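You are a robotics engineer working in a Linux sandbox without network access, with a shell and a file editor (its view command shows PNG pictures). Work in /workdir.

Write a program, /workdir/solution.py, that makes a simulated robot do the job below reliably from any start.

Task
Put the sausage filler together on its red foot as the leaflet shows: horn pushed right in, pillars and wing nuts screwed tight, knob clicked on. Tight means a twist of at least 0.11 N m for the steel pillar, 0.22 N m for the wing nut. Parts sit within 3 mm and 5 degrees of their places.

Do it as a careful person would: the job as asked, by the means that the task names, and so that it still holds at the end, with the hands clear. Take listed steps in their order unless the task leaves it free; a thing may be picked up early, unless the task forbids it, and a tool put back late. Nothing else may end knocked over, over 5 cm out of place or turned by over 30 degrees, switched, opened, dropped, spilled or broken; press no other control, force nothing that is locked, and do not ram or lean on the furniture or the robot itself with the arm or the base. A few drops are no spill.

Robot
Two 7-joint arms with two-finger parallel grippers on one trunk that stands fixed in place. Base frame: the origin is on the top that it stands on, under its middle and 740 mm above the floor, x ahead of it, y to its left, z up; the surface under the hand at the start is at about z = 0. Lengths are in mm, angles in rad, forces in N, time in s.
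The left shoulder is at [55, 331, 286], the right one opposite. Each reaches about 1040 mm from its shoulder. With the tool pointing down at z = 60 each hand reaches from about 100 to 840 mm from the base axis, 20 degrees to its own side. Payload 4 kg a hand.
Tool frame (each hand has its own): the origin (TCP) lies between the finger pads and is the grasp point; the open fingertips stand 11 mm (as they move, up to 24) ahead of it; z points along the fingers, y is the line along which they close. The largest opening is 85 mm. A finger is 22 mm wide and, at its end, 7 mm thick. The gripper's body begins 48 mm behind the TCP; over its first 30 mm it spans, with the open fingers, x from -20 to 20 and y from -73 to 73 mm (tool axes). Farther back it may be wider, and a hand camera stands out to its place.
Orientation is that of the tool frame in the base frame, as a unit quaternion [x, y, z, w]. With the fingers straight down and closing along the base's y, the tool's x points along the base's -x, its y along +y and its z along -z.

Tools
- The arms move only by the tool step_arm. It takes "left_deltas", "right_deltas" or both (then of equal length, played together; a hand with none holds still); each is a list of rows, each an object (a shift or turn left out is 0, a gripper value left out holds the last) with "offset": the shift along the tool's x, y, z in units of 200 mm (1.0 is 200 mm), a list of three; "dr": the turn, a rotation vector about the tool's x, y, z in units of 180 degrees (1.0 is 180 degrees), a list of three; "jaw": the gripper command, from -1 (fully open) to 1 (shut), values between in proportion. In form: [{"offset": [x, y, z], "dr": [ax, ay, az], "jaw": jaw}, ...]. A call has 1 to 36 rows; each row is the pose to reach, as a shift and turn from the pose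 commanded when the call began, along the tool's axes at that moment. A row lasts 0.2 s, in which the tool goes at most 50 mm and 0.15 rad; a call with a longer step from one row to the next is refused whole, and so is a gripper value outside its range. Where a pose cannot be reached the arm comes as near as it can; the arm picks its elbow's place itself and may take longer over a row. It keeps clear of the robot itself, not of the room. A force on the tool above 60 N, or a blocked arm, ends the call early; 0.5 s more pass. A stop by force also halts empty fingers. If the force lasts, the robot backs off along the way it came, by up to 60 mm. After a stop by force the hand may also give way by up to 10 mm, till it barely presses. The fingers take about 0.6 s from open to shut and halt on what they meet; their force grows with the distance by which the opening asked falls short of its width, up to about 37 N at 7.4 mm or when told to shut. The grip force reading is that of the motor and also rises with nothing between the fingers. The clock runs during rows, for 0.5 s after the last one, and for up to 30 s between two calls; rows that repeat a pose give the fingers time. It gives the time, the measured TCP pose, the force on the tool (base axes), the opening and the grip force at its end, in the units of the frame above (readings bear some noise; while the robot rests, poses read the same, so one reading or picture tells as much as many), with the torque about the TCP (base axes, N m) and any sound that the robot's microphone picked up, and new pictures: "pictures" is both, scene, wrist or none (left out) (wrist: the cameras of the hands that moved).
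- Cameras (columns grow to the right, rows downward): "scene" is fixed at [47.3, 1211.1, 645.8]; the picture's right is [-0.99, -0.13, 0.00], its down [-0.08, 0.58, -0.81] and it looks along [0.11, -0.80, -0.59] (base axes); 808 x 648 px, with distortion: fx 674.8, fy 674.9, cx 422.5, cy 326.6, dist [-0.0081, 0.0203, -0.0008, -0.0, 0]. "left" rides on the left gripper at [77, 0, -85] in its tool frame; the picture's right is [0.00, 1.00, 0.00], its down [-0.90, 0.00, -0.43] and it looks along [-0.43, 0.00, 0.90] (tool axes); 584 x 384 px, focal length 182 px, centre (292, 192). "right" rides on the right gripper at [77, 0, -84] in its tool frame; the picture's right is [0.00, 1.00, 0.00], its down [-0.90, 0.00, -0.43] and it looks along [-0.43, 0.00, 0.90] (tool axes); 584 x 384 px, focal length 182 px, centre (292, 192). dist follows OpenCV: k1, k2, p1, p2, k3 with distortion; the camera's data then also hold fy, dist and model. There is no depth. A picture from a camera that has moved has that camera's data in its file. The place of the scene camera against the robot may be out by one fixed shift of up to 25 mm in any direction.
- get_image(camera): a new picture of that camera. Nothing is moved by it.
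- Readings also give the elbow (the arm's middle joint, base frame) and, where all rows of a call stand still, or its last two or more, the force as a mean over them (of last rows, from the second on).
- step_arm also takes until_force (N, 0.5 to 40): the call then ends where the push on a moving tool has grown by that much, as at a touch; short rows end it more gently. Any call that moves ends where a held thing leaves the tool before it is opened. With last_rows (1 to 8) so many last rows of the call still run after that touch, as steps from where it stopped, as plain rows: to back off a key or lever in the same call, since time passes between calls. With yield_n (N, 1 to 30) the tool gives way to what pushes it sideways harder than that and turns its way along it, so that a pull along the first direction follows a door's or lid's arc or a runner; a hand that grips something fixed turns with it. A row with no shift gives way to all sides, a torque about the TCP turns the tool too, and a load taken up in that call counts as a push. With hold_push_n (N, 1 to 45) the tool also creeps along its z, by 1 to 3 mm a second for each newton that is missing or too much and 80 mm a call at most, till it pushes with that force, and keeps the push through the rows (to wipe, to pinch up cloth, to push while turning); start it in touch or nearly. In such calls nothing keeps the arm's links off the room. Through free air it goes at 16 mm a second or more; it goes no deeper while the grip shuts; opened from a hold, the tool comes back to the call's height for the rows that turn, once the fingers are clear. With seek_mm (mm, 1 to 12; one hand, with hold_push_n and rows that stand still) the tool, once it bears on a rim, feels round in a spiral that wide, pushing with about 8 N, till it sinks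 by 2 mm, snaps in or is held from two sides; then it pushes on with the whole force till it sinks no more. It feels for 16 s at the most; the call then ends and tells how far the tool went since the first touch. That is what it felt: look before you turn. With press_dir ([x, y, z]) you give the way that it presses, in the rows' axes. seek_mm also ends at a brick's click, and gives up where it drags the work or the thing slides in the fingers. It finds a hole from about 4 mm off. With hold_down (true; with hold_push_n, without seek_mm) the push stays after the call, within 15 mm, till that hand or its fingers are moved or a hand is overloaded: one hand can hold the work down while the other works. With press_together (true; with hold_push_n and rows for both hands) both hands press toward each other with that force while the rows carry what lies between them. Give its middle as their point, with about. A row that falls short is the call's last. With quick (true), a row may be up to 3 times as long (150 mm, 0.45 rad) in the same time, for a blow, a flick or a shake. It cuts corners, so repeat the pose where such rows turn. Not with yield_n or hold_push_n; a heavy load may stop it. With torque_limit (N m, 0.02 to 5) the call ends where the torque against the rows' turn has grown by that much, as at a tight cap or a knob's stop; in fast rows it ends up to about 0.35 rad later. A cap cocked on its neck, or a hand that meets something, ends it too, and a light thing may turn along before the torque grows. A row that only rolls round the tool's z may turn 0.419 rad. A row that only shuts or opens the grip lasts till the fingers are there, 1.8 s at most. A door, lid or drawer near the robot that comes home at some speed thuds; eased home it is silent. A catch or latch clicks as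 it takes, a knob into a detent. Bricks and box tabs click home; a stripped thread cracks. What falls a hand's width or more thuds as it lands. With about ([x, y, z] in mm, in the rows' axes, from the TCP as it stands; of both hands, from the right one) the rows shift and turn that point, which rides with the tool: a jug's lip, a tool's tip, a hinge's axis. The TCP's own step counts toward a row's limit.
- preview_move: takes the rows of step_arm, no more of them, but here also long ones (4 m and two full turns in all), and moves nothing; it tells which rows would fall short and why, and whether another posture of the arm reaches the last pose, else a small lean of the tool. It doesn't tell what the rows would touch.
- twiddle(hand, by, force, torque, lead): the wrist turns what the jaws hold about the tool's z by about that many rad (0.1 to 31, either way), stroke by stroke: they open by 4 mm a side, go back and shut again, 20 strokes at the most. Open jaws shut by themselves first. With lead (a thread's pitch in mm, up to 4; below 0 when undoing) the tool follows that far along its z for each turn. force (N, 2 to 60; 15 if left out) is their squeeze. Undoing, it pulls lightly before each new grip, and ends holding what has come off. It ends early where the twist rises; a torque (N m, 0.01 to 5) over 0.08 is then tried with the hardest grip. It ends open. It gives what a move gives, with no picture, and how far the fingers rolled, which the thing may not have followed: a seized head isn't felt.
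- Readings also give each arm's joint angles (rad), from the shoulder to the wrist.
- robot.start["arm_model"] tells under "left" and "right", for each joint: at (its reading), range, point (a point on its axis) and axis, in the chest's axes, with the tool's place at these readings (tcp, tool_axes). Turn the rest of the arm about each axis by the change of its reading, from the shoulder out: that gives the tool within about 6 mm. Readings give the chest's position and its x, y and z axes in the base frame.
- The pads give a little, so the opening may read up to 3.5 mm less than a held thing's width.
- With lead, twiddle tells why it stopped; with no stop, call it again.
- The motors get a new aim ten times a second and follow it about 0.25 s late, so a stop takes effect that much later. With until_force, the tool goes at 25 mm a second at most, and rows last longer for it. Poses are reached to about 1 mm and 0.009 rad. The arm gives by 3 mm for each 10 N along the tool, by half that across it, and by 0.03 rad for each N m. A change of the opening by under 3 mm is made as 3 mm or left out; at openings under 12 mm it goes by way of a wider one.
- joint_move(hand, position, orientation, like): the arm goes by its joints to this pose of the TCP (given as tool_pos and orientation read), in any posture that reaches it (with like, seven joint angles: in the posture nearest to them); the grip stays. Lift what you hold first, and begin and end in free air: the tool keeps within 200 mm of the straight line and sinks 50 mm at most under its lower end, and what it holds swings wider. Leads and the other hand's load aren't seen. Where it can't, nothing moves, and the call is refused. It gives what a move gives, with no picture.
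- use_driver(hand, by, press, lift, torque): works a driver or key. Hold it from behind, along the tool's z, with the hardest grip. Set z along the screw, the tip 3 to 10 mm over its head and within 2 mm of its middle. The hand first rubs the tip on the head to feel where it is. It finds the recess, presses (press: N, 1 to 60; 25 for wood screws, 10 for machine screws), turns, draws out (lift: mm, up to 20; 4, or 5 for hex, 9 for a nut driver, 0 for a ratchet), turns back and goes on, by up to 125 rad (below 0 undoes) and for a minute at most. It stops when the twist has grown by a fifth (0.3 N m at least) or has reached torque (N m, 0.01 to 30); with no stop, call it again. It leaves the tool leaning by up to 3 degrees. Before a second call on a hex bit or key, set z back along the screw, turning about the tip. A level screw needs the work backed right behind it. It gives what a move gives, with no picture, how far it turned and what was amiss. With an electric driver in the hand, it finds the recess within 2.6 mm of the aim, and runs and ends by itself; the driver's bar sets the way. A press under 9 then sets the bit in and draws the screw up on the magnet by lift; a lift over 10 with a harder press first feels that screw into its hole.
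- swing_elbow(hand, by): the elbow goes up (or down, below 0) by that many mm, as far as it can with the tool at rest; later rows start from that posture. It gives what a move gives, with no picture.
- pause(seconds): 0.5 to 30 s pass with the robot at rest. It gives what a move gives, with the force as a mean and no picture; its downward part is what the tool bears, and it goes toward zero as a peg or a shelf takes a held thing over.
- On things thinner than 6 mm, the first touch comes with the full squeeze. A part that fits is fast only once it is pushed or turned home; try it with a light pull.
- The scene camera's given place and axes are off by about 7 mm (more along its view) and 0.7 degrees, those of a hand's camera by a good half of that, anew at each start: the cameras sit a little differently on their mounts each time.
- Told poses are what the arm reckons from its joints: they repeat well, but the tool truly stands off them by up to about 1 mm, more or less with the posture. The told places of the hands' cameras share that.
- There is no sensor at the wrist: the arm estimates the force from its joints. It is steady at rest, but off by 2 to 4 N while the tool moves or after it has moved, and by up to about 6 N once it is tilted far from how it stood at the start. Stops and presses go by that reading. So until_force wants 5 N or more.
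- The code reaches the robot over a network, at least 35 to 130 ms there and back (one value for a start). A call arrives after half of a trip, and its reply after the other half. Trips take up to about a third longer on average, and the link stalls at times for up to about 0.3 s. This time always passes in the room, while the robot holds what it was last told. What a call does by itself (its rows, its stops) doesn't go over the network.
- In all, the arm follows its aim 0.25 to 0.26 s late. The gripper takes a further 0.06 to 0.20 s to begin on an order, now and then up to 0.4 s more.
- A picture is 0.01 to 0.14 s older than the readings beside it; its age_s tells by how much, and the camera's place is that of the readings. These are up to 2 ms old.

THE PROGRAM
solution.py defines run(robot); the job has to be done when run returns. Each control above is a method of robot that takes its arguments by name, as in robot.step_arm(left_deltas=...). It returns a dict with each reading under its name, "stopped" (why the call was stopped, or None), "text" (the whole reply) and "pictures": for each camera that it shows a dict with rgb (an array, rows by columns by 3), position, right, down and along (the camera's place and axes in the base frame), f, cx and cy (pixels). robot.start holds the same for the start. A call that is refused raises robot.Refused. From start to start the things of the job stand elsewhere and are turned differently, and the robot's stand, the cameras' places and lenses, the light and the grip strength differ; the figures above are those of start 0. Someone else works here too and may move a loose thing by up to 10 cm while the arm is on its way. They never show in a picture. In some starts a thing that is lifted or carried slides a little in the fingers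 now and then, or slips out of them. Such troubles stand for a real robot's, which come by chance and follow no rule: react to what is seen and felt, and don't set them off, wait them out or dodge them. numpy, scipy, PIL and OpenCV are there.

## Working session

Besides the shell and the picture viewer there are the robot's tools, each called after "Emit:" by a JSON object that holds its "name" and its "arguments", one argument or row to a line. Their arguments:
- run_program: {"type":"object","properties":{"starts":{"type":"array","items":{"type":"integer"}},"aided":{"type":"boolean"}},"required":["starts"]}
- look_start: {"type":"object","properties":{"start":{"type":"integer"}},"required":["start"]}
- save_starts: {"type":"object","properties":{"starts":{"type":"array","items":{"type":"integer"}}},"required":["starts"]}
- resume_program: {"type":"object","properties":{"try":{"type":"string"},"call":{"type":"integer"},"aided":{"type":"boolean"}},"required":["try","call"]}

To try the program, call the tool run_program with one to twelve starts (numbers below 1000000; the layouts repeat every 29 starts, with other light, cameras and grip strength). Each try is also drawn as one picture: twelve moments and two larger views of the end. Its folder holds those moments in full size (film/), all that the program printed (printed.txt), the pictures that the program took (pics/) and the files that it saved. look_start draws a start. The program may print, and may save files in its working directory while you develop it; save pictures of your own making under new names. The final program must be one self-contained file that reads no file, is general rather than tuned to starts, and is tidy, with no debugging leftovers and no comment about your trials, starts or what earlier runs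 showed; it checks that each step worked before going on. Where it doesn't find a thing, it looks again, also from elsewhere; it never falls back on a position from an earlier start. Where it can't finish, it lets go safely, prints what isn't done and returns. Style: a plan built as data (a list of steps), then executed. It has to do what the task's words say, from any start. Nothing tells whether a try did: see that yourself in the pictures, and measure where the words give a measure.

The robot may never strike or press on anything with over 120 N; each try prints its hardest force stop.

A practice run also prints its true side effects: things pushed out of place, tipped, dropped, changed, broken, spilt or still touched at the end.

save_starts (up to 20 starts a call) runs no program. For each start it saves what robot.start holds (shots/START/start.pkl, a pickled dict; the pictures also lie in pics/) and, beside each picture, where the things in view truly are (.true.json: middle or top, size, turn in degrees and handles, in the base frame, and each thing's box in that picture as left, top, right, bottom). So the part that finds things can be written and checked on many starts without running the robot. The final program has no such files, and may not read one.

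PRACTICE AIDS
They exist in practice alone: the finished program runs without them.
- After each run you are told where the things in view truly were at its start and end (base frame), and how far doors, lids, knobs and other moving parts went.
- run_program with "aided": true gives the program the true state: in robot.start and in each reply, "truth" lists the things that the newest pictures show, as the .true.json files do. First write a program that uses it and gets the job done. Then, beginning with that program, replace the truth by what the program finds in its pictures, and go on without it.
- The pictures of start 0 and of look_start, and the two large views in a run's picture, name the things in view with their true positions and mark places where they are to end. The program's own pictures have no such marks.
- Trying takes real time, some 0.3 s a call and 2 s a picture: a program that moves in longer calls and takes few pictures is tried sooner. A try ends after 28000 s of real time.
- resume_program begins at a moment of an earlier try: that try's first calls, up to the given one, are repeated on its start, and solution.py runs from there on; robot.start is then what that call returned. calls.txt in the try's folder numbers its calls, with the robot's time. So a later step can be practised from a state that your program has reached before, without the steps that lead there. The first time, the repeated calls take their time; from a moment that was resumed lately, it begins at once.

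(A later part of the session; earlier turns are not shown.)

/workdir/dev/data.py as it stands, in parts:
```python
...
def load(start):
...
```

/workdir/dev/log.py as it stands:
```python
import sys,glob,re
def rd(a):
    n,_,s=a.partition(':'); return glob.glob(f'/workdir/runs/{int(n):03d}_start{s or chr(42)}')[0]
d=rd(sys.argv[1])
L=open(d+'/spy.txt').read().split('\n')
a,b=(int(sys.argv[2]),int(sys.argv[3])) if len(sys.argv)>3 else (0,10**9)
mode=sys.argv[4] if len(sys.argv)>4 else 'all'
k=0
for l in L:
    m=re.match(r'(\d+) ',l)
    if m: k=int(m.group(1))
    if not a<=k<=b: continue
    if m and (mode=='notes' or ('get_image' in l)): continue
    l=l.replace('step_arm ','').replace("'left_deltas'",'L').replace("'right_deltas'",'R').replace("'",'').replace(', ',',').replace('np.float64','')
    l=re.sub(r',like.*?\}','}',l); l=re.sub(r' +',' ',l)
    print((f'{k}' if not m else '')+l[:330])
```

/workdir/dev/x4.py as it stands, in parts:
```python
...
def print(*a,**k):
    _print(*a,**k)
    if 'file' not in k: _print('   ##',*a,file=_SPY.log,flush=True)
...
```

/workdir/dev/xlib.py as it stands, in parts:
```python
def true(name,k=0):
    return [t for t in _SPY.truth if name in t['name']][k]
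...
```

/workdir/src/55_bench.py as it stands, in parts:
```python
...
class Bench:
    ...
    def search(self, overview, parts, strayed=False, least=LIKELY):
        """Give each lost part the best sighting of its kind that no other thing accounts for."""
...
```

```bash
cd /workdir; python3 dev/log.py 066:126 672 676 | cut -c1-260; python3 dev/log.py 066:126 694 697 | cut -c1-260; python3 dev/log.py 066:126 800 970 notes | cut -c1-220 | grep -v "confirm knob" | head -120
```

```text
672 # confirm buffer n=1 sup=0.60 moved [0.19 0.22 0. ] err [-0.43 -0.02 0. ] yaw -45.0/174.0 tilt 0.0/0 z0 [0.0,14.0]
673 1538.5 {L: 9,until_force: 9} p=[218.6,195.6,32.3] F=[2.4,1.6,-0.9] T=[-0.27,0.3,0.05] w=36.3 g=0.0 q=0.72,0.57,-0.01,2.38,0.04,0.46,0.02 
673 # feel False short [0.2 0.45 0.42] 
674 1539.5 {L: 1} p=[218.0,194.4,28.0] F=[3.8,0.9,0.3] T=[-0.27,0.49,0.01] w=36.3 g=0.0 q=0.72,0.59,-0.01,2.38,0.04,0.44,0.01 
675 1540.7 {L: 1} p=[218.0,194.3,28.4] F=[2.9,1.8,3.5] T=[-0.32,0.42,-0.04] w=18.9 g=30.1 q=0.72,0.58,-0.01,2.38,0.04,0.44,0.01 
675 ## buffer: the grip on the buffer reads 18.9 mm
675 # > recover 
676 1541.6 {L: 1} p=[217.9,194.1,27.2] F=[2.5,2.5,0.1] T=[-0.41,0.08,0.07] w=30.9 g=0.1 q=0.72,0.59,-0.01,2.38,0.05,0.44,0.01 
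676 # > look_round 
676 # > circle 
694 1592.9 {L: 9,until_force: 9} p=[218.3,194.2,32.1] F=[2.5,0.8,0.0] T=[-0.14,0.31,0.04] w=36.3 g=0.1 q=0.71,0.57,-0.02,2.38,0.07,0.45,-0.01 
694 # feel False short [ 0.29 -0.39 0.22] 
695 1593.7 {L: 1} p=[218.2,194.8,27.6] F=[3.3,1.7,-0.2] T=[-0.14,0.32,0.21] w=36.3 g=0.1 q=0.71,0.59,-0.02,2.38,0.07,0.43,-0.01 
696 1596.0 {L: 1} p=[218.7,194.5,28.1] F=[2.3,1.3,1.0] T=[-0.07,0.16,0.09] w=24.3 g=10.6 q=0.71,0.59,-0.02,2.38,0.07,0.44,-0.01 stopped in row 1 (left hand): the held thing left the tool; the commanded pose is now the measured one
696 ## buffer: the part slipped out of the fingers
696 # > recover 
697 1597.0 {L: 1} p=[218.7,194.5,28.1] F=[2.2,1.4,0.1] T=[-0.05,0.15,0.08] w=36.3 g=0.1 q=0.71,0.59,-0.02,2.38,0.07,0.44,-0.01 
697 # > look_round 
697 # > circle 
800 # confirm buffer n=1 sup=0.50 moved [2.61 2.61 0. ] err [-1.93 -1.37 6. ] yaw -138.9/-117.0 tilt 90.0/0 z0 [0.0,14.0]
802 # feel False short [-0.91 -0.58 0.29] 
804 # confirm buffer n=1 sup=0.34 moved [4.88 3.65 0. ] err [2.95 2.28 6. ] yaw -139.2/-117.0 tilt 90.0/0 z0 [0.0,14.0]
805 # feel False short [ 0.16 -0.59 -0.21] 
807 # > set_down 
807 # > carry_over 
814 # feel False short [-0.4 1.06 -0.75] [339.56 600.47 15.22]
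814 # > see_cargo 
815 # fit buffer n=1 sup=0.19 moved [-1.68 0.02 -2.65] err [-6.14 0.37 -4.52] yaw -0.5/71.0 tilt 0.3/82 z0 [6.0,42.0]
815 # fit buffer n=1 sup=0.19 moved [-2.65 0.01 -0.9 ] err [-7.11 0.36 -2.77] yaw -0.5/71.0 tilt 1.2/82 z0 [6.0,42.0]
815 # fit buffer n=1 sup=0.19 moved [-1.31 0.01 1.36] err [-5.77 0.36 -5.51] yaw -0.5/71.0 tilt 0.7/82 z0 [6.0,42.0]
815 # fit buffer n=1 sup=0.19 moved [ 0.95 -0.02 2.35] err [-3.51 0.33 -9.52] yaw -0.5/71.0 tilt 5.5/82 z0 [6.0,42.0]
816 # feel True short [-0.5 -0.14 32.55] [339.52 599.4 2.57]
816 # > let_go 
817 # > take buffer left tilt 0 fits True [340. 599.54 0. ]->[310.01 369.54 168. ]
821 # confirm buffer n=1 sup=0.47 moved [ 7.05 -0.37 0. ] err [ 3.05 0.17 -5. ] yaw -0.0/90.0 tilt 0.0/90 z0 [-5.0,29.0]
823 # feel False short [-0.25 -0.47 -0.14] 
825 # confirm buffer n=1 sup=0.27 moved [-2.08 -0.78 0. ] err [ 0.97 -0.61 -5. ] yaw -0.0/90.0 tilt 0.0/90 z0 [-5.0,29.0]
826 # feel False short [ 0.23 -0.19 0.06] 
828 # > insert 
828 # > carry_over 
831 ## buffer: the fingers are empty
831 # > recover 
831 # > let_go 
832 # > look_round 
832 # > circle 
845 # fit buffer n=4 sup=0.24 moved [-0.8 0.48 -0.73] err [ -1.79 -1.97 -44.73] yaw 119.7/-150.0 tilt 0.2/90 z0 [202.0,236.0]
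845 # fit buffer n=4 sup=0.19 moved [ 0.36 0.64 -1.89] err [ -0.63 -1.82 -40.89] yaw 119.7/-150.0 tilt 0.3/90 z0 [202.0,236.0]
845 # fit buffer n=4 sup=0.22 moved [-1.09 -0.3 0.05] err [ -2.08 -2.76 -33.95] yaw 119.7/-150.0 tilt 1.1/90 z0 [202.0,236.0]
845 # fit buffer n=4 sup=0.19 moved [0.25 0.68 1.38] err [ -0.74 -1.78 -27.62] yaw 119.7/-150.0 tilt 0.1/90 z0 [202.0,236.0]
845 # fit buffer n=4 sup=0.18 moved [-0.55 0.71 1.72] err [ -1.54 -1.75 -22.28] yaw 119.7/-150.0 tilt 1.1/90 z0 [202.0,236.0]
845 # fit buffer n=4 sup=0.24 moved [-1.53 0.7 -0.62] err [ -2.52 -1.75 -19.62] yaw 119.7/-150.0 tilt 0.2/90 z0 [202.0,236.0]
845 # fit buffer n=4 sup=0.19 moved [ 0.74 -0.26 -0.12] err [ -0.25 -2.71 -14.12] yaw 119.8/-150.0 tilt 1.2/90 z0 [202.0,236.0]
845 # fit buffer n=4 sup=0.19 moved [0.71 0.76 1.66] err [-0.28 -1.7 -7.34] yaw 119.7/-150.0 tilt 0.5/90 z0 [202.0,236.0]
845 # fit buffer n=4 sup=0.23 moved [0.53 1.12 1.37] err [-0.47 -1.34 -2.63] yaw 119.7/-150.0 tilt 0.3/90 z0 [202.0,236.0]
845 # sightings buffer [(0.11,0.32,299,151,20),(0.02,0.33,162,497,7),(0.02,0.28,257,346,13),(0.01,0.3,208,509,13)]
845 # search buffer LOST
845 # truth {name: rubber buffer,centre: [311.0,372.0,219.0],size: [26.0,26.0,14.0],yaw: -150.0,tilt: 90,foot_top_z: [202.0,236.0]}
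878 # sightings buffer [(0.15,0.66,385,-195,13),(0.15,0.52,-31,-39,13),(0.13,0.45,423,595,13),(0.07,0.59,386,-194,7)]
878 # search buffer (array([ 385.,-195., 13.]),err [ 73.68 -566.78 -206. ] yaw -2.8/-150.0 tilt 90.0/90 z0 [202.0,236.0])
878 # > take buffer left tilt 90 fits False [ 377.69 -194.44 13. ]->[363.5 115.61 13. ]
882 # confirm buffer n=1 sup=0.45 moved [-0.13 1. 0. ] err [ 73.55 -565.79 -206. ] yaw 1.1/-150.0 tilt 90.0/90 z0 [202.0,236.0]
884 # feel False short [-0.45 -1.01 0.06] 
886 # confirm buffer n=1 sup=0.35 moved [2.15 0.42 0. ] err [ 75.7 -565.36 -206. ] yaw 4.4/-150.0 tilt 90.0/90 z0 [202.0,236.0]
887 # feel False short [-0.5 -1.74 4.16] 
889 ## buffer: the left hand was held up at [ 386. -198. 38.]
889 # > recover 
890 # > look_round 
890 # > circle 
901 # sightings buffer [(0.08,0.4,554,-135,13),(0.07,0.35,577,-354,7),(0.06,0.44,588,-271,13),(0.04,0.33,601,-272,7)]
901 # search buffer LOST
901 # truth {name: rubber buffer,centre: [311.0,372.0,219.0],size: [26.0,26.0,14.0],yaw: -150.0,tilt: 90,foot_top_z: [202.0,236.0]}
933 # sightings buffer [(0.13,0.52,-31,-38,13),(0.11,0.66,385,-195,13),(0.11,0.44,425,600,13),(0.09,0.52,383,-224,13)]
933 # search buffer (array([-31.,-38., 13.]),err [-342.49 -410.12 -205.95] yaw 78.0/-150.0 tilt 89.7/90 z0 [202.0,236.0])
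933 ## buffer: there is no room to move the buffer
933 # > recover 
934 # > look_round 
934 # > circle 
943 # truth {name: rubber buffer,centre: [311.0,372.0,219.0],size: [26.0,26.0,14.0],yaw: -150.0,tilt: 90,foot_top_z: [202.0,236.0]}
943 ## buffer: there is no room to move the buffer
943 # > recover 
944 # > look_round 
944 # > circle 
954 # truth {name: rubber buffer,centre: [311.0,372.0,219.0],size: [26.0,26.0,14.0],yaw: -150.0,tilt: 90,foot_top_z: [202.0,236.0]}
954 ## buffer: there is no room to move the buffer
954 # > recover 
955 # > look_round 
955 # > circle 
965 # truth {name: rubber buffer,centre: [311.0,372.0,219.0],size: [26.0,26.0,14.0],yaw: -150.0,tilt: 90,foot_top_z: [202.0,236.0]}
965 ## buffer: there is no room to move the buffer
965 ## Stopped,as the buffer could not be fitted. Not done: buffer,knob.
967
```

```bash
cd /workdir; for d in runs/04* runs/05* runs/06*; do [ -f $d/spy.txt ] && python3 - "$d" <<'EOF'
import sys,re
d=sys.argv[1]; L=open(d+'/spy.txt').read().split('\n')
out=[];inb=False
for i,l in enumerate(L):
    if '> take ' in l: inb='buffer' in l
    if inb and '> carry_over' in l or inb and '> insert' in l or inb and 'grip on the buffer' in l:
        inb=False
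        for j in range(i,i-4,-1):
            if not L[j].strip().startswith('#') and 'step_arm' in L[j]:
                m=re.search(r' w ?[=:]? ?([\d.]+)',L[j]); out.append(L[j][-90:]); break
for o in out: print(d[5:],o)
EOF
done | tail -50
```

```text
040_start47 -0.3, -1.2, -0.4] T=[0.0, -0.11, 0.09] w=23.2 g=8.0 q=1.22,1.04,-0.03,1.07,0.02,0.90,0.07 
041_start58 -0.2, 2.7, 0.8] T=[-0.52, 0.13, -0.09] w=22.8 g=3.5 q=0.43,0.66,0.01,2.02,-0.01,0.46,2.46 
043_start59 [0.8, 0.5, 0.3] T=[-0.17, 0.18, 0.08] w=23.7 g=8.6 q=1.24,0.72,-0.08,1.87,-0.09,0.47,0.88 
043_start69 [-1.2, 1.1, 1.4] T=[-0.09, -0.08, 0.18] w=23.6 g=8.9 q=0.69,0.62,0.04,2.41,0.28,0.48,0.12 
043_start79 [0.4, 0.5, 0.7] T=[0.0, -0.12, -0.08] w=22.9 g=9.5 q=0.95,0.79,-0.01,1.68,0.01,0.66,-0.96 
045_start88 1.8, -0.8, 2.1] T=[0.02, 0.23, -0.05] w=23.8 g=8.0 q=1.24,0.72,-0.08,1.88,-0.09,0.45,0.87 
046_start61 8, 0.8, -0.6] T=[-0.21, -0.1, -0.17] w=23.5 g=7.9 q=-0.19,0.66,0.01,2.02,-0.01,0.45,-2.68 
046_start88 0.8, -0.8, 0.8] T=[0.16, -0.05, 0.14] w=23.8 g=8.5 q=1.24,0.72,-0.08,1.88,-0.10,0.45,0.89 
046_start88 [1.2, -0.2, 1.5] T=[-0.07, 0.08, 0.04] w=23.8 g=8.5 q=0.84,0.77,-0.03,1.74,0.04,0.63,0.94 
046_start88 1.5, -1.8, 1.6] T=[0.37, -0.07, -0.01] w=23.8 g=7.3 q=1.00,0.72,-0.04,1.86,0.05,0.56,1.81 
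049_start66 =[-0.1, 0.7, 1.4] T=[0.04, 0.01, 0.12] w=23.2 g=6.2 q=0.48,0.85,-0.05,1.53,0.04,0.75,2.60 
049_start66 F=[0.8, 0.5, 0.9] T=[-0.01, 0.22, 0.09] w=22.4 g=4.9 q=0.94,0.83,0.19,1.82,0.82,0.50,1.10 
051_start89 -0.4, -0.3, 1.1] T=[-0.02, 0.12, 0.09] w=22.8 g=6.8 q=1.26,0.80,-0.06,1.67,0.05,0.68,1.80 
051_start92 [2.2, 1.4, 2.2] T=[-0.44, 0.27, 0.12] w=22.8 g=4.2 q=-1.05,0.56,0.04,2.37,-0.05,0.33,0.09 
052_start131 , -0.9, 0.4] T=[0.16, -0.08, -0.12] w=22.7 g=4.8 q=-0.03,0.62,-0.02,2.14,-0.23,0.45,-0.83 
052_start93 [0.4, 1.7, -1.1] T=[-0.2, 0.18, 0.17] w=23.2 g=6.3 q=0.78,0.85,-0.02,1.53,0.02,0.76,-0.03 
052_start94 [-0.4, -2.0, 1.8] T=[0.3, 0.03, 0.02] w=23.2 g=7.7 q=0.57,0.71,0.00,1.89,-0.01,0.55,-1.35 
052_start94 [0.8, -4.4, 2.1] T=[0.61, 0.06, 0.07] w=23.2 g=7.3 q=0.58,0.69,0.01,1.94,-0.02,0.51,-0.30 
053_start118 .3, 1.0, -0.3] T=[-0.03, -0.36, -0.07] w=23.2 g=7.5 q=1.28,0.80,-0.04,1.66,0.05,0.68,1.79 
053_start118 .2, 0.1, -0.8] T=[-0.13, 0.02, -0.22] w=23.2 g=7.1 q=0.55,0.70,0.02,1.92,-0.04,0.52,-2.59 
053_start95 [1.7, 0.2, -0.3] T=[-0.19, 0.13, 0.05] w=22.3 g=7.5 q=0.49,0.85,-0.04,1.52,0.05,0.77,2.59 
053_start96 -0.3, 1.0, 2.5] T=[-0.33, 0.14, 0.01] w=23.2 g=8.2 q=0.90,0.93,0.04,1.33,-0.04,0.87,-2.42 
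061_start100 [-0.2, 0.8, 0.4] T=[-0.12, 0.08, 0.15] w=23.6 g=7.9 q=1.20,0.78,-0.04,1.71,0.05,0.65,1.87 
061_start100 [2.1, 0.4, -0.5] T=[-0.1, 0.37, 0.14] w=22.8 g=3.7 q=1.21,0.70,0.00,1.93,-0.00,0.52,-2.51 
061_start99 =[0.2, 0.7, -0.9] T=[0.27, -0.08, 0.1] w=23.2 g=6.4 q=0.98,0.81,-0.04,1.64,0.05,0.70,2.09 
062_start101 , 1.8, -2.7] T=[-0.17, -0.04, 0.06] w=22.4 g=6.9 q=-0.05,0.65,-0.01,2.08,-0.15,0.52,-0.61 
062_start101 .3, -2.2, -1.5] T=[0.18, -0.26, 0.04] w=22.4 g=8.4 q=0.09,0.63,0.01,2.14,-0.04,0.51,-0.04 
062_start104 .3, -0.3, -0.4] T=[0.01, 0.46, -0.14] w=22.9 g=6.2 q=1.43,0.79,-0.08,1.69,-0.13,0.67,1.76 
062_start132 , 1.6, 1.9] T=[-0.14, -0.06, -0.03] w=23.2 g=8.9 q=-0.32,0.56,-0.03,2.36,-0.15,0.33,-0.34 
063_start106 0.6, 1.0, 1.0] T=[-0.09, 0.0, 0.21] w=22.8 g=6.4 q=-0.54,0.64,-0.14,2.34,-0.72,0.42,-0.46 
063_start107 [0.2, 1.6, 0.9] T=[-0.21, 0.04, -0.1] w=23.0 g=8.3 q=1.29,0.67,-0.02,2.02,0.02,0.46,-2.11 
063_start109 =[0.2, 0.0, 0.8] T=[0.01, 0.02, 0.11] w=23.5 g=5.9 q=-0.46,0.71,-0.02,1.89,0.03,0.55,2.51 
064_start110 -2.2, -0.4, -0.1] T=[0.08, -0.28, 0.1] w=22.6 g=5.0 q=0.10,0.58,0.08,2.30,0.14,0.36,-2.52 
064_start111 [-0.8, 0.2, 0.4] T=[0.26, -0.2, 0.03] w=22.4 g=4.7 q=0.96,0.68,0.01,1.96,-0.01,0.50,-2.52 
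064_start112 0.5, -0.1, 0.1] T=[-0.03, 0.17, 0.0] w=23.6 g=5.6 q=1.31,0.85,-0.04,1.53,-0.15,0.76,-1.49 
065_start113 -1.0, -0.6, 1.0] T=[0.13, -0.02, 0.06] w=23.2 g=7.7 q=0.17,0.63,-0.02,2.13,0.03,0.39,1.61 
065_start114 [-0.9, -0.6, 1.1] T=[0.21, -0.2, 0.01] w=23.0 g=4.8 q=1.28,0.86,-0.05,1.51,0.05,0.77,1.54 
065_start114 .2, -1.2, 2.9] T=[0.18, -0.14, -0.02] w=23.0 g=4.9 q=1.26,0.74,0.00,1.80,-0.00,0.60,-2.30 
066_start126 2.9, 1.8, 3.5] T=[-0.32, 0.42, -0.04] w=18.9 g=30.1 q=0.72,0.58,-0.01,2.38,0.04,0.44,0.01 
066_start126 .4, 0.8, 0.4] T=[-0.18, 0.16, -0.01] w=23.1 g=7.4 q=0.52,0.57,-0.03,2.38,-0.20,0.44,-0.19 
066_start126 =[3.2, 1.7, -0.9] T=[-0.2, 0.16, -0.09] w=21.9 g=4.3 q=1.19,0.74,0.13,2.10,0.81,0.60,0.59 
066_start126 .2, 1.1, -0.2] T=[-0.26, 0.5, -0.08] w=21.9 g=3.9 q=-0.73,0.65,0.04,2.05,-0.06,0.44,-2.32 
066_start144 =[0.1, 0.6, 1.6] T=[0.12, 0.07, 0.01] w=22.7 g=6.2 q=1.15,1.01,0.02,1.15,-0.02,0.98,-1.91 
066_start147 =[1.9, 0.9, 0.0] T=[-0.06, 0.43, 0.13] w=22.8 g=7.1 q=1.27,0.80,-0.05,1.66,0.06,0.69,1.78 
066_start147 .8, 0.2, -1.8] T=[-0.29, -0.04, 0.34] w=22.8 g=6.6 q=0.55,0.70,0.03,1.92,-0.04,0.52,-2.59 
```

```bash
cd /workdir; python3 dev/log.py 066:126 389 440 | cut -c1-230 | grep -v "^[0-9]* # fit" | head -70
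```

```text
389 ## crossbar: done
389 # =========== STEP 7 nut at spy call 389
389 # > take nut left tilt 0 fits True [353.99 673.98 0. ]->[309.86 307.54 168. ]
390 939.3 {L: 3} p=[309.3,367.9,311.0] F=[0.4,0.3,-1.3] T=[-0.13,0.07,-0.09] w=85.2 g=0.0 q=-0.60,-0.09,-0.25,1.94,-0.15,1.34,-1.18 
391 946.8 joint_move {hand: left} p=[354.0,674.1,302.8] F=[1.2,0.6,-0.6] T=[-0.14,0.15,0.05] w=85.2 g=0.0 q=-0.88,0.35,-0.02,1.44,0.00,1.35,1.13 
392 948.1 joint_move {hand: left} p=[353.5,674.0,246.6] F=[2.4,0.9,-0.7] T=[-0.2,0.28,-0.04] w=85.2 g=0.1 q=-0.88,0.39,-0.02,1.56,0.00,1.18,1.13 
393 # confirm nut n=1 sup=0.72 moved [ 0.05 -0.08 0. ] err [ 0.03 -0.1 -0.75] yaw 165.0/-16.0 tilt 0.0/0 z0 [0.0,21.0]
394 949.7 {L: 1} p=[354.7,673.8,247.1] F=[1.8,1.6,-1.0] T=[-0.3,0.2,-0.01] w=15.6 g=0.0 q=-0.87,0.40,-0.01,1.55,0.01,1.19,1.12 
395 954.9 {L: 33,until_force: 9} p=[355.1,673.4,146.7] F=[1.3,0.3,0.2] T=[-0.06,0.25,-0.07] w=15.6 g=0.0 q=-0.87,0.51,-0.01,1.74,0.01,0.88,1.12 stopped in row 23 (left hand): the force on the tool changed by as much as was asked; 
395 # feel True short [ 1.07 -0.5 62.87] 
395 ## nut: something is in the way at [355. 673. 147.]
395 # > recover 
396 956.2 {L: 1} p=[354.4,674.3,147.1] F=[1.8,1.2,0.1] T=[-0.34,0.18,-0.01] w=27.6 g=0.1 q=-0.87,0.51,-0.01,1.73,0.01,0.89,1.12 
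396 # > look_round 
396 # > circle 
397 957.5 {L: 3} p=[353.9,674.4,247.1] F=[2.4,1.1,-2.5] T=[-0.21,0.33,-0.03] w=27.6 g=0.1 q=-0.88,0.39,-0.01,1.57,0.01,1.18,1.13 
398 958.9 {L: 1} p=[354.5,674.5,246.7] F=[2.0,2.2,0.2] T=[-0.35,0.18,-0.12] w=85.2 g=0.0 q=-0.88,0.39,-0.01,1.56,0.01,1.18,1.13 
399 963.1 joint_move {hand: left} p=[355.1,673.6,248.2] F=[2.1,0.7,-1.4] T=[-0.16,0.28,-0.06] w=85.2 g=0.0 q=-0.88,0.39,-0.03,1.56,0.01,1.19,2.29 
401 968.4 joint_move {hand: left} p=[355.1,673.8,247.9] F=[2.8,-0.1,-1.3] T=[0.06,0.26,0.07] w=85.2 g=0.0 q=-0.84,0.39,0.03,1.56,-0.02,1.19,0.82 
403 974.0 joint_move {hand: left} p=[354.7,673.7,247.9] F=[2.0,1.5,-0.6] T=[-0.25,0.36,0.01] w=85.2 g=0.0 q=-0.84,0.39,0.03,1.56,-0.01,1.19,-0.78 
405 979.3 joint_move {hand: left} p=[355.0,673.9,247.6] F=[2.1,0.8,-0.5] T=[-0.15,0.23,-0.03] w=85.2 g=0.0 q=-0.83,0.39,0.05,1.56,-0.02,1.19,-2.27 
406 # confirm nut n=4 sup=0.69 moved [ 0.39 -0. 0. ] err [ 0.42 -0.1 -0.75] yaw 164.1/-16.0 tilt 0.0/0 z0 [0.0,21.0]
406 # truth {name: wing nut,centre: [128.0,581.0,11.0],size: [38.0,18.0,21.0],yaw: 80.0,tilt: 0,foot_top_z: [0.0,21.0]}
406 # truth {name: wing nut,centre: [354.0,674.0,11.0],size: [38.0,18.0,21.0],yaw: -16.0,tilt: 0,foot_top_z: [0.0,21.0]}
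406 # > take nut left tilt 0 fits True [354.42 673.9 -0. ]->[309.86 307.54 168. ]
407 994.3 joint_move {hand: left} p=[354.5,673.8,247.8] F=[1.1,0.6,-2.0] T=[-0.12,0.27,-0.1] w=85.2 g=0.1 q=-0.88,0.39,-0.02,1.56,0.01,1.19,1.13 
408 # confirm nut n=1 sup=0.71 moved [-0.09 0.29 0. ] err [ 0.34 0.19 -0.75] yaw -16.0/-16.0 tilt 0.0/0 z0 [0.0,21.0]
409 995.8 {L: 1} p=[354.6,674.4,247.8] F=[2.7,1.8,-0.7] T=[-0.27,0.35,0.06] w=15.6 g=0.1 q=-0.89,0.39,-0.02,1.56,0.00,1.19,1.15 
410 1001.1 {L: 33,until_force: 9} p=[353.8,674.2,145.4] F=[2.1,-0.5,-1.8] T=[-0.03,0.54,-0.05] w=15.6 g=0.1 q=-0.88,0.52,-0.02,1.74,0.01,0.89,1.15 stopped in row 23 (left hand): the force on the tool changed by as much as was aske
410 # feel True short [-0.54 0.01 61.57] 
410 ## nut: something is in the way at [354. 674. 145.]
410 # > recover 
411 1002.1 {L: 1} p=[353.8,674.0,145.5] F=[-0.1,-0.3,-1.8] T=[-0.09,0.16,-0.02] w=27.6 g=0.1 q=-0.87,0.52,-0.01,1.73,0.01,0.90,1.13 
411 # > look_round 
411 # > circle 
412 1003.6 {L: 3} p=[352.8,674.2,247.6] F=[1.0,0.1,0.1] T=[-0.01,0.13,0.02] w=27.6 g=0.0 q=-0.88,0.39,-0.01,1.56,0.01,1.19,1.14 
413 1004.8 {L: 1} p=[352.9,674.1,247.2] F=[1.1,0.2,0.0] T=[0.03,0.11,0.06] w=85.2 g=0.2 q=-0.88,0.39,-0.01,1.56,0.01,1.19,1.14 
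414 1009.0 joint_move {hand: left} p=[353.9,674.4,247.8] F=[2.7,2.7,-2.0] T=[-0.4,0.31,-0.18] w=85.2 g=0.1 q=-0.88,0.39,-0.02,1.56,0.01,1.19,2.29 
416 1014.4 joint_move {hand: left} p=[354.1,673.9,248.3] F=[2.9,1.5,-2.8] T=[-0.05,0.38,-0.05] w=85.2 g=0.0 q=-0.84,0.39,0.04,1.56,-0.02,1.19,0.82 
418 1019.9 joint_move {hand: left} p=[353.9,674.4,248.3] F=[3.0,0.4,0.1] T=[-0.17,0.39,0.0] w=85.2 g=0.0 q=-0.83,0.39,0.06,1.56,-0.03,1.19,-0.77 
420 1025.3 joint_move {hand: left} p=[354.0,674.5,248.3] F=[0.7,0.7,-2.5] T=[-0.06,0.1,0.02] w=85.2 g=0.0 q=-0.82,0.39,0.07,1.57,-0.03,1.19,-2.27 
421 # confirm nut n=4 sup=0.71 moved [ 0.11 -0.33 0. ] err [ 0.45 -0.14 -0.75] yaw -15.6/-16.0 tilt 0.0/0 z0 [0.0,21.0]
421 # truth {name: wing nut,centre: [128.0,581.0,11.0],size: [38.0,18.0,21.0],yaw: 80.0,tilt: 0,foot_top_z: [0.0,21.0]}
421 # truth {name: wing nut,centre: [354.0,674.0,11.0],size: [38.0,18.0,21.0],yaw: -16.0,tilt: 0,foot_top_z: [0.0,21.0]}
421 # > take nut left tilt 0 fits True [354.45 673.86 0. ]->[309.86 307.54 168. ]
422 1038.9 joint_move {hand: left} p=[354.4,674.2,247.8] F=[1.5,1.4,0.4] T=[-0.18,0.24,-0.06] w=85.2 g=0.0 q=-0.89,0.39,-0.03,1.56,0.01,1.19,1.13 
423 # confirm nut n=1 sup=0.69 moved [-0.26 0.38 0. ] err [ 0.19 0.23 -0.75] yaw 164.0/-16.0 tilt 0.0/0 z0 [0.0,21.0]
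424 1040.4 {L: 1} p=[354.5,674.1,247.7] F=[1.9,2.2,0.8] T=[-0.27,0.24,-0.05] w=15.9 g=0.0 q=-0.89,0.39,-0.03,1.56,0.01,1.19,1.13 
425 1047.6 {L: 33,until_force: 9} p=[354.1,673.5,83.7] F=[1.6,2.2,-0.4] T=[-0.25,0.28,-0.05] w=15.9 g=0.1 q=-0.86,0.62,0.00,1.80,-0.00,0.72,1.15 
425 # feel False short [-0.09 -0.73 -0.13] 
426 1048.6 {L: 1} p=[353.6,673.7,79.8] F=[0.3,1.7,0.3] T=[-0.23,0.23,-0.12] w=15.9 g=0.1 q=-0.87,0.63,0.00,1.80,-0.01,0.72,1.16 
427 # confirm nut n=1 sup=0.75 moved [-0.37 0.41 0. ] err [-0.18 0.65 -0.75] yaw 163.9/-16.0 tilt 0.0/0 z0 [0.0,21.0]
428 1051.2 {L: 9,until_force: 9} p=[354.3,675.0,39.1] F=[1.1,1.9,-1.0] T=[-0.11,0.08,0.02] w=15.9 g=0.1 q=-0.86,0.71,0.00,1.82,-0.00,0.61,1.15 
428 # feel False short [0.48 0.35 0.27] 
429 1052.1 {L: 1} p=[354.1,675.0,35.8] F=[3.0,0.2,2.2] T=[-0.16,0.22,-0.12] w=15.9 g=0.3 q=-0.87,0.71,0.00,1.83,-0.00,0.60,1.15 
430 1053.3 {L: 1} p=[354.2,675.3,35.9] F=[1.7,1.3,2.4] T=[-0.21,0.14,0.0] w=3.9 g=36.7 q=-0.87,0.71,0.00,1.83,-0.01,0.60,1.15 
430 # > insert 
430 # > carry_over 
431 1058.8 {L: 14} p=[335.6,558.5,60.6] F=[2.0,0.6,-1.1] T=[-0.28,0.33,-0.18] w=3.9 g=36.6 q=-0.73,0.53,-0.04,2.13,0.05,0.47,1.09 
432 1068.2 joint_move {hand: left} p=[336.4,558.7,61.2] F=[2.2,2.4,-1.2] T=[-0.34,0.17,-0.11] w=3.9 g=37.2 q=-0.66,0.53,0.04,2.13,-0.05,0.49,-1.87 
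433 1074.1 {L: 26} p=[310.3,307.1,224.6] F=[2.6,1.9,-1.2] T=[-0.33,0.41,-0.08] w=3.9 g=37.5 q=-0.16,-0.02,-0.25,2.17,0.00,0.99,-1.92 
434 1075.5 {L: 3,until_force: 9} p=[309.6,307.6,235.8] F=[0.4,0.7,-1.5] T=[-0.17,0.07,-0.02] w=3.9 g=37.2 q=-0.16,-0.04,-0.24,2.15,-0.01,1.04,-1.89 
434 # feel False short [-0.22 -0.12 -0.1 ] [309.52 307.28 199.9 ]
435 1076.4 {L: 1} p=[310.0,307.8,231.6] F=[0.9,1.3,-0.6] T=[-0.25,0.11,-0.15] w=3.9 g=37.0 q=-0.16,-0.03,-0.24,2.15,-0.01,1.02,-1.90 
435 # > see_cargo 
437 1077.5 {L: 1} p=[310.4,307.9,226.6] F=[2.3,0.5,-1.1] T=[-0.06,0.4,-0.09] w=3.9 g=37.0 q=-0.17,-0.03,-0.23,2.17,-0.02,0.99,-1.89 
438 1078.3 {L: 1} p=[309.3,308.4,221.0] F=[1.9,1.8,-0.8] T=[-0.27,0.29,-0.02] w=3.9 g=37.6 q=-0.17,-0.02,-0.23,2.18,-0.02,0.98,-1.88 
439 1079.3 {L: 1} p=[309.7,306.8,218.1] F=[2.6,2.0,-0.1] T=[-0.37,0.28,0.02] w=3.9 g=37.4 q=-0.16,-0.01,-0.24,2.19,-0.01,0.96,-1.88 
440 1081.2 {L: 9,until_force: 6} p=[309.9,307.3,209.7] F=[2.8,1.0,-0.9] T=[-0.24,0.51,0.01] w=3.9 g=37.0 q=-0.16,0.00,-0.24,2.21,-0.01,0.93,-1.89 stopped in row 6 (left hand): the force on the tool changed by as much as was asked;
440 # feel True short [-0.08 -0.5 8.82] [309.74 307.1 173.82]
```

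```bash
cd /workdir; grep -n "STEP" runs/066_start147/spy.txt; a=$(grep "STEP 4" runs/066_start147/spy.txt | awk '{print $NF}'); python3 dev/log.py 066:147 $a $((a+45)) | cut -c1-200
```

```text
123:   # =========== STEP 0 horn at spy call 94
199:   # =========== STEP 1 pillar at spy call 135
254:   # =========== STEP 2 pillar at spy call 166
322:   # =========== STEP 3 ring at spy call 209
394:   # =========== STEP 4 barrel at spy call 257
846:   # =========== STEP 5 piston at spy call 609
891:   # =========== STEP 6 crossbar at spy call 635
935:   # =========== STEP 7 nut at spy call 660
1110:   # =========== STEP 8 nut at spy call 800
1245:   # =========== STEP 9 buffer at spy call 913
1293:   # =========== STEP 10 knob at spy call 941
257 # fit ring n=1 sup=0.46 moved [ 0.8 0.17 -3.51] err [ 0.9 -0.14 -3.51] yaw 44.7/156.0 tilt 0.6/0 z0 [55.0,63.0]
257 ## ring: done
257 # =========== STEP 4 barrel at spy call 257
257 # > take barrel right tilt 30 fits True [ 161.63 -393.7 0. ]->[ 310.1 -130.3 63. ]
258 672.0 {L: 4} p=[310.0,-130.4,300.4] F=[1.4,1.1,-0.5] T=[-0.09,0.31,0.0] w=84.8 g=0.1 q=1.06,0.53,-0.01,1.17,0.00,1.45,-0.29 
259 676.4 joint_move {hand: left} p=[609.8,364.5,330.6] F=[1.1,0.4,-1.0] T=[0.11,0.28,0.22] w=84.8 g=0.0 q=-0.06,0.59,0.02,0.96,-0.01,1.59,-0.13 
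260 680.2 joint_move {hand: left} p=[266.0,860.9,360.0] F=[1.4,-0.1,-0.2] T=[0.24,0.2,0.07] w=84.8 g=0.0 q=-1.20,0.67,0.02,0.73,-0.01,1.75,0.01 
261 684.2 joint_move {hand: right} p=[166.1,-397.0,305.3] F=[1.1,-0.6,-0.9] T=[0.13,0.18,-0.01] w=85.2 g=0.1 q=-0.64,-0.01,-0.10,2.02,0.01,1.66,0.02 
262 686.2 joint_move {hand: right} p=[166.6,-396.6,193.2] F=[1.6,-1.1,-0.6] T=[0.03,0.18,0.19] w=85.2 g=0.1 q=-0.55,0.18,-0.01,2.25,0.01,1.24,0.01 
263 # confirm barrel n=1 sup=0.77 moved [ 0.3 -0.32 0. ] err [-0.07 -0.03 0. ] yaw 150.0/-155.0 tilt 0.0/0 z0 [0.0,90.0]
264 687.6 {R: 1} p=[166.7,-396.7,193.3] F=[1.5,-1.1,-0.7] T=[0.03,0.21,0.19] w=69.2 g=0.0 q=-0.55,0.18,-0.01,2.25,0.01,1.24,0.01 
265 690.8 {R: 13,until_force: 9} p=[167.1,-397.0,130.6] F=[1.6,-1.0,0.5] T=[-0.01,0.03,0.1] w=69.2 g=0.1 q=-0.55,0.34,0.00,2.34,0.01,0.97,0.01 
265 # feel False short [ 0.22 -0.11 -0.3 ] 
266 691.6 {R: 1} p=[167.9,-397.3,127.2] F=[0.9,-1.5,0.5] T=[0.04,0.05,0.21] w=69.2 g=0.1 q=-0.55,0.36,0.00,2.34,0.01,0.96,0.01 
267 # confirm barrel n=1 sup=0.66 moved [-0.15 -0.13 0. ] err [-0.22 -0.16 0. ] yaw 150.0/-155.0 tilt 0.0/0 z0 [0.0,90.0]
268 694.1 {R: 9,until_force: 9} p=[165.7,-397.1,85.9] F=[0.0,-2.5,-1.4] T=[0.36,0.1,0.08] w=69.2 g=0.0 q=-0.55,0.49,0.01,2.38,0.01,0.79,0.01 
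268 # feel False short [-1.03 -0.08 -0. ] 
269 694.9 {R: 1} p=[167.1,-396.8,81.8] F=[1.1,-0.8,0.4] T=[0.0,0.04,0.1] w=69.2 g=0.0 q=-0.54,0.50,0.01,2.39,0.01,0.77,0.01 
270 696.4 {R: 1} p=[167.2,-396.9,81.9] F=[0.9,-0.6,0.4] T=[-0.01,0.04,0.12] w=57.2 g=44.9 q=-0.54,0.50,0.01,2.39,0.01,0.77,0.01 
270 # > insert 
270 # > carry_over 
271 705.1 {R: 28} p=[191.0,-191.4,106.9] F=[1.3,-0.9,-3.7] T=[0.15,-0.01,0.12] w=56.8 g=45.2 q=0.48,0.55,-0.46,2.16,0.22,1.02,-0.27 
272 706.1 {R: 2} p=[191.2,-191.4,154.8] F=[1.8,-3.1,-4.4] T=[0.23,0.3,-0.03] w=56.8 g=44.8 q=0.44,0.43,-0.50,2.11,0.16,1.17,-0.21 
273 709.2 joint_move {hand: right} p=[191.6,-192.4,143.2] F=[1.0,-1.0,-3.6] T=[0.09,0.12,0.05] w=56.8 g=44.7 q=1.32,0.32,0.02,2.30,0.36,0.98,0.38 
274 711.9 {R: 10} p=[308.8,-124.4,172.8] F=[1.3,-0.1,-3.8] T=[-0.2,0.32,0.15] w=56.8 g=44.5 q=1.10,0.45,0.09,1.90,0.36,1.18,0.62 
275 713.1 {R: 3,until_force: 9} p=[308.7,-124.9,182.2] F=[1.4,-1.1,-3.8] T=[0.12,0.29,-0.02] w=56.8 g=44.2 q=1.10,0.44,0.09,1.88,0.36,1.21,0.63 
275 # feel False short [-0.12 -0.37 -0.7 ] [ 310.24 -130.8 100.3 ]
276 713.9 {R: 1} p=[308.2,-123.7,179.1] F=[2.2,0.2,-5.1] T=[-0.06,0.3,0.09] w=56.8 g=44.4 q=1.10,0.45,0.09,1.88,0.36,1.20,0.62 
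276 # > see_cargo 
277 # fit barrel n=1 sup=0.28 moved [0.27 0.66 0.02] err [-0.05 0.54 6.62] yaw -75.7/-19.0 tilt 1.3/0 z0 [91.0,181.0]
277 # fit barrel n=1 sup=0.28 moved [0.28 0.67 0.07] err [-0.05 0.55 6.67] yaw -75.8/-19.0 tilt 1.3/0 z0 [91.0,181.0]
277 # fit barrel n=1 sup=0.44 moved [ 0.41 0.07 -1.09] err [ 0.08 -0.05 0.51] yaw -75.1/-19.0 tilt 0.5/0 z0 [91.0,181.0]
277 # fit barrel n=1 sup=0.50 moved [0.3 1.21 3.23] err [-0.02 1.09 -0.17] yaw -75.6/-19.0 tilt 1.1/0 z0 [91.0,181.0]
278 714.8 {R: 1} p=[308.8,-125.0,173.3] F=[3.2,-1.1,-3.0] T=[0.14,0.41,0.11] w=56.8 g=45.0 q=1.12,0.48,0.12,1.88,0.35,1.20,0.64 
279 715.5 {R: 1} p=[308.9,-123.8,168.3] F=[1.2,-0.4,-4.7] T=[0.08,0.25,0.22] w=56.8 g=44.2 q=1.13,0.49,0.12,1.88,0.36,1.19,0.62 
280 716.3 {R: 1} p=[308.1,-125.0,164.6] F=[0.7,-1.3,-4.0] T=[0.2,0.27,0.24] w=56.8 g=44.2 q=1.12,0.48,0.11,1.90,0.36,1.17,0.63 
281 719.0 {R: 12,until_force: 9} p=[308.4,-123.7,151.4] F=[1.7,0.4,-4.5] T=[0.12,0.16,0.09] w=56.8 g=44.8 q=1.12,0.51,0.11,1.91,0.36,1.14,0.60 stopped in row 10 (right hand): the force on the tool cha
281 # feel True short [-0.21 0.63 9.65] [ 310.57 -129.41 69.64]
282 719.8 {R: 1} p=[308.4,-123.9,160.0] F=[1.7,-2.6,-5.0] T=[0.3,0.33,0.14] w=56.8 g=44.3 q=1.12,0.50,0.11,1.90,0.36,1.16,0.61 
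283 720.6 {R: 1} p=[308.4,-124.4,158.7] F=[1.1,0.0,-5.1] T=[-0.13,-0.04,0.2] w=56.8 g=44.7 q=1.12,0.49,0.10,1.91,0.37,1.15,0.63 
284 721.4 {R: 1} p=[308.9,-123.9,156.0] F=[0.0,1.2,-4.6] T=[-0.05,0.04,0.28] w=56.8 g=44.7 q=1.12,0.50,0.11,1.90,0.37,1.15,0.62 
285 723.1 {R: 8,until_force: 9} p=[308.6,-124.1,151.6] F=[2.5,-0.3,-2.8] T=[0.22,0.28,0.26] w=56.8 g=44.6 q=1.12,0.51,0.10,1.90,0.37,1.14,0.61 stopped in row 6 (right hand): the force on the tool chan
285 # feel True short [0.06 0.25 9.85] [ 310.32 -130.23 69.86]
286 723.9 {R: 1} p=[308.8,-124.3,159.4] F=[2.2,-0.7,-6.1] T=[0.23,0.04,0.01] w=56.8 g=44.3 q=1.12,0.50,0.10,1.90,0.37,1.16,0.62 
287 724.7 {R: 1} p=[308.6,-124.1,159.1] F=[3.2,2.0,-5.2] T=[0.04,0.0,0.04] w=56.8 g=45.1 q=1.12,0.50,0.11,1.89,0.36,1.17,0.61 
288 725.5 {R: 1} p=[308.5,-124.4,155.7] F=[1.7,1.8,-3.9] T=[0.33,0.2,0.26] w=56.8 g=44.7 q=1.12,0.51,0.11,1.90,0.36,1.16,0.60 
289 727.2 {R: 7,until_force: 9} p=[308.5,-124.1,151.2] F=[3.0,0.4,-3.1] T=[0.31,0.3,0.01] w=56.8 g=45.2 q=1.12,0.52,0.10,1.90,0.36,1.15,0.60 stopped in row 6 (right hand): the force on the tool change
289 # feel True short [-0.18 0.21 9.45] [ 310.42 -130.57 69.49]
290 728.0 {R: 1} p=[308.8,-124.2,159.1] F=[1.3,-0.2,-5.0] T=[0.03,0.14,0.02] w=56.8 g=44.6 q=1.11,0.50,0.10,1.89,0.36,1.17,0.61 
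291 728.8 {R: 1} p=[309.0,-125.4,160.9] F=[2.1,0.4,-2.6] T=[0.08,0.23,-0.18] w=56.8 g=44.4 q=1.10,0.49,0.10,1.89,0.36,1.17,0.62 
292 729.5 {R: 1} p=[308.6,-124.3,154.4] F=[2.8,-1.9,-4.4] T=[0.39,0.21,0.39] w=56.8 g=44.2 q=1.12,0.51,0.10,1.90,0.37,1.15,0.61 
293 731.1 {R: 7,until_force: 9} p=[309.0,-125.0,151.3] F=[1.8,0.6,-4.6] T=[0.0,0.15,0.29] w=56.8 g=44.8 q=1.11,0.51,0.10,1.91,0.37,1.14,0.60 stopped in row 5 (right hand): the force on the tool change
293 # feel True short [-0.1 -0.14 9.55] [ 310.68 -131.03 69.55]
294 731.9 {R: 1} p=[308.8,-125.0,159.8] F=[2.4,-2.2,-5.1] T=[0.05,0.28,0.01] w=56.8 g=44.1 q=1.11,0.50,0.10,1.90,0.37,1.17,0.61 
295 732.7 {R: 1} p=[308.5,-124.6,159.0] F=[3.0,-1.5,-5.3] T=[-0.03,0.17,-0.06] w=56.8 g=44.5 q=1.11,0.50,0.10,1.90,0.37,1.16,0.61 
296 733.6 {R: 1} p=[308.3,-124.3,156.0] F=[5.8,-1.2,-4.4] T=[-0.13,0.18,0.12] w=56.8 g=44.2 q=1.11,0.50,0.10,1.90,0.37,1.15,0.61 
297 735.5 {R: 8,until_force: 9} p=[307.9,-124.2,151.0] F=[4.2,-0.3,-5.0] T=[-0.12,0.26,0.17] w=56.8 g=45.0 q=1.11,0.51,0.09,1.91,0.37,1.14,0.59 stopped in row 6 (right hand): the force on the tool cha
297 # feel True short [0.3 0.04 9.25] [ 310.1 -130.14 69.25]
298 736.2 {R: 1} p=[307.8,-124.1,159.4] F=[5.2,-2.0,-5.4] T=[0.1,0.2,-0.26] w=56.8 g=44.8 q=1.11,0.50,0.09,1.90,0.37,1.16,0.60 
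299 737.0 {R: 1} p=[309.5,-123.3,160.0] F=[3.1,-1.9,-2.3] T=[0.2,0.28,-0.21] w=56.8 g=44.7 q=1.10,0.50,0.09,1.89,0.37,1.17,0.62 
300 737.8 {R: 1} p=[309.5,-123.7,155.7] F=[1.1,-0.7,-3.2] T=[-0.08,0.21,0.22] w=56.8 g=44.7 q=1.10,0.50,0.09,1.90,0.36,1.15,0.61 
301 739.6 {R: 7,until_force: 9} p=[308.8,-123.9,151.2] F=[1.6,-0.2,-3.7] T=[0.05,0.24,0.13] w=56.8 g=44.5 q=1.11,0.51,0.09,1.91,0.37,1.14,0.59 stopped in row 6 (right hand): the force on the tool chan
301 # feel True short [-0.8 -0.33 9.45] [ 311.04 -129.83 69.46]
302 740.5 {R: 1} p=[309.2,-123.5,159.3] F=[2.4,-0.6,-3.1] T=[0.07,0.38,-0.09] w=56.8 g=44.3 q=1.11,0.50,0.09,1.90,0.37,1.16,0.60 
```

```bash
cd /workdir; python3 dev/log.py 066:147 302 609 notes | cut -c1-150 | awk 'NR%4==0 || !/feel True/' | tail -32; cat dev/held.py; grep -h "panel" runs/066_start126/spy.txt | head -3; python3 - <<'EOF'
import json,glob
for f in glob.glob('/workdir/shots/10/pics/*scene.true.json'):
    d=json.load(open(f)); d=d if isinstance(d,list) else d.get('things',d)
    for t in d:
        if 'panel' in t['name']: print(t)
EOF
```

```text
317 # feel True short [0.78 0.61 9.35] [ 310.07 -130.79 69.38]
333 # feel True short [-1.29 -0.18 9.85] [ 310.98 -129.65 69.83]
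349 # feel True short [1.56 0.68 9.65] [ 309.46 -129.75 69.64]
365 # feel True short [ 0.47 0.6 11.25] [ 311.15 -132.7 71.25]
381 # feel True short [-0.26 0.86 11.05] [ 310.41 -126.01 71.03]
397 # feel True short [ 0.69 1.86 10.65] [ 310.69 -131.93 70.67]
413 # feel True short [-0.52 -0.1 10.65] [ 310.91 -126.84 70.62]
429 # feel True short [ 1.43 -0.31 18.15] [ 310.43 -134.37 78.22]
445 # feel True short [-0.8 0.41 11.15] [ 312.29 -132.5 71.12]
461 # feel True short [-0.08 0.95 11.15] [ 312.61 -133.46 71.12]
477 # feel True short [-0.83 0.42 10.55] [ 312.67 -131.47 70.58]
493 # feel True short [-0.28 1.38 10.45] [ 312.18 -133.37 70.41]
509 # feel True short [-1.39 0.03 10.05] [ 312.56 -131.44 70.06]
525 # feel True short [0.02 0.06 9.55] [ 311.52 -131.25 69.57]
541 # feel True short [-0.16 0. 19.65] [ 315.25 -136. 79.65]
557 # feel True short [-0.45 0.4 9.75] [ 310.59 -132.44 69.75]
573 # feel True short [0.6 0.11 9.05] [ 310. -131.6 69.1]
589 # feel True short [ 0.51 0.86 10.15] [ 311.24 -133.29 70.12]
605 # feel True short [-0.11 0.43 8.65] [ 309.42 -129.28 68.63]
605 # > let_go 
606 # > shows_in_place 
609 # fit barrel n=1 sup=0.65 moved [-0.88 0.49 -0.53] err [ 0.5 0.1 -0.53] yaw -75.3/-18.0 tilt 0.5/0 z0 [63.0,153.0]
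609 ## barrel: done
609 # =========== STEP 5 piston at spy call 609
609 # > take piston right tilt 0 fits True [ 392.21 -198.39 0. ]->[ 310.1 -130.3 75. ]
import re,glob,collections,sys,numpy as np
R=collections.defaultdict(list); S=collections.defaultdict(list)
vec=lambda s:np.array([float(v) for v in s.split()])
F=r'# fit (\w+) n=(\d) sup=([\d.]+) moved \[([^\]]*)\] err \[([^\]]*)\] yaw \S+ tilt ([\d.]+)/(\S+)'
for d in sorted(glob.glob('/workdir/runs/0[4-9]*_start*')):
    try: L=open(d+'/spy.txt').read()
    except: continue
    tag=d.split('/')[-1].replace('_start',':')
    for blk in L.split('# > see_cargo')[1:]:
        f=re.findall(F,'\n'.join(blk.split('\n')[:7]))[:4]
        if len(f)==4: R[f[0][0]].append((tag,vec(f[0][4])-vec(f[0][3]),[(float(x[2]),vec(x[4]),float(x[5])) for x in f],f[0][6]))
    for blk in L.split('# > shows_in_place')[1:]:
        f=re.findall(F,blk.split('##')[0])
        if f: S[f[0][0]].append((tag,[(x[2],round(float(np.linalg.norm(vec(x[3]))),1),round(float(np.linalg.norm(vec(x[4])-vec(x[3]))),1)) for x in f]))
np.set_printoptions(precision=1,suppress=True)
if sys.argv[1]=='seat':
    for n,v in S.items():
        print(n,len(v),' '.join(sorted('/'.join(f'{s[1:]},{m}' for s,m,e in x)+('!' if x[0][2]>4 else '') for t,x in v)))
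else:
    for n in sys.argv[1:]:
        for tag,prior,f,tilt in R[n]:
            b=max(range(4),key=lambda k:f[k][0]*(1.5 if k==0 else 1))
            print(n,tag,'prior',prior,'tilt',tilt,'| fast',f[0][0],f[0][1],'| loose',*max(f[1:],key=lambda x:x[0])[:2],'<--' if b else '')
{'name': 'white back panel', 'centre': [332.0, 825.0, 112.0], 'size': [189.0, 4.0, 200.0], 'yaw': 90.0, 'tilt': 1, 'foot_top_z': [12.0, 212.0], 'box': [-3, 330, 136, 579]}
{'name': 'clear front panel', 'centre': [372.0, 825.0, 112.0], 'size': [189.0, 4.0, 200.0], 'yaw': 90.0, 'tilt': 1, 'foot_top_z': [12.0, 212.0], 'box': [-3, 319, 70, 376]}
```

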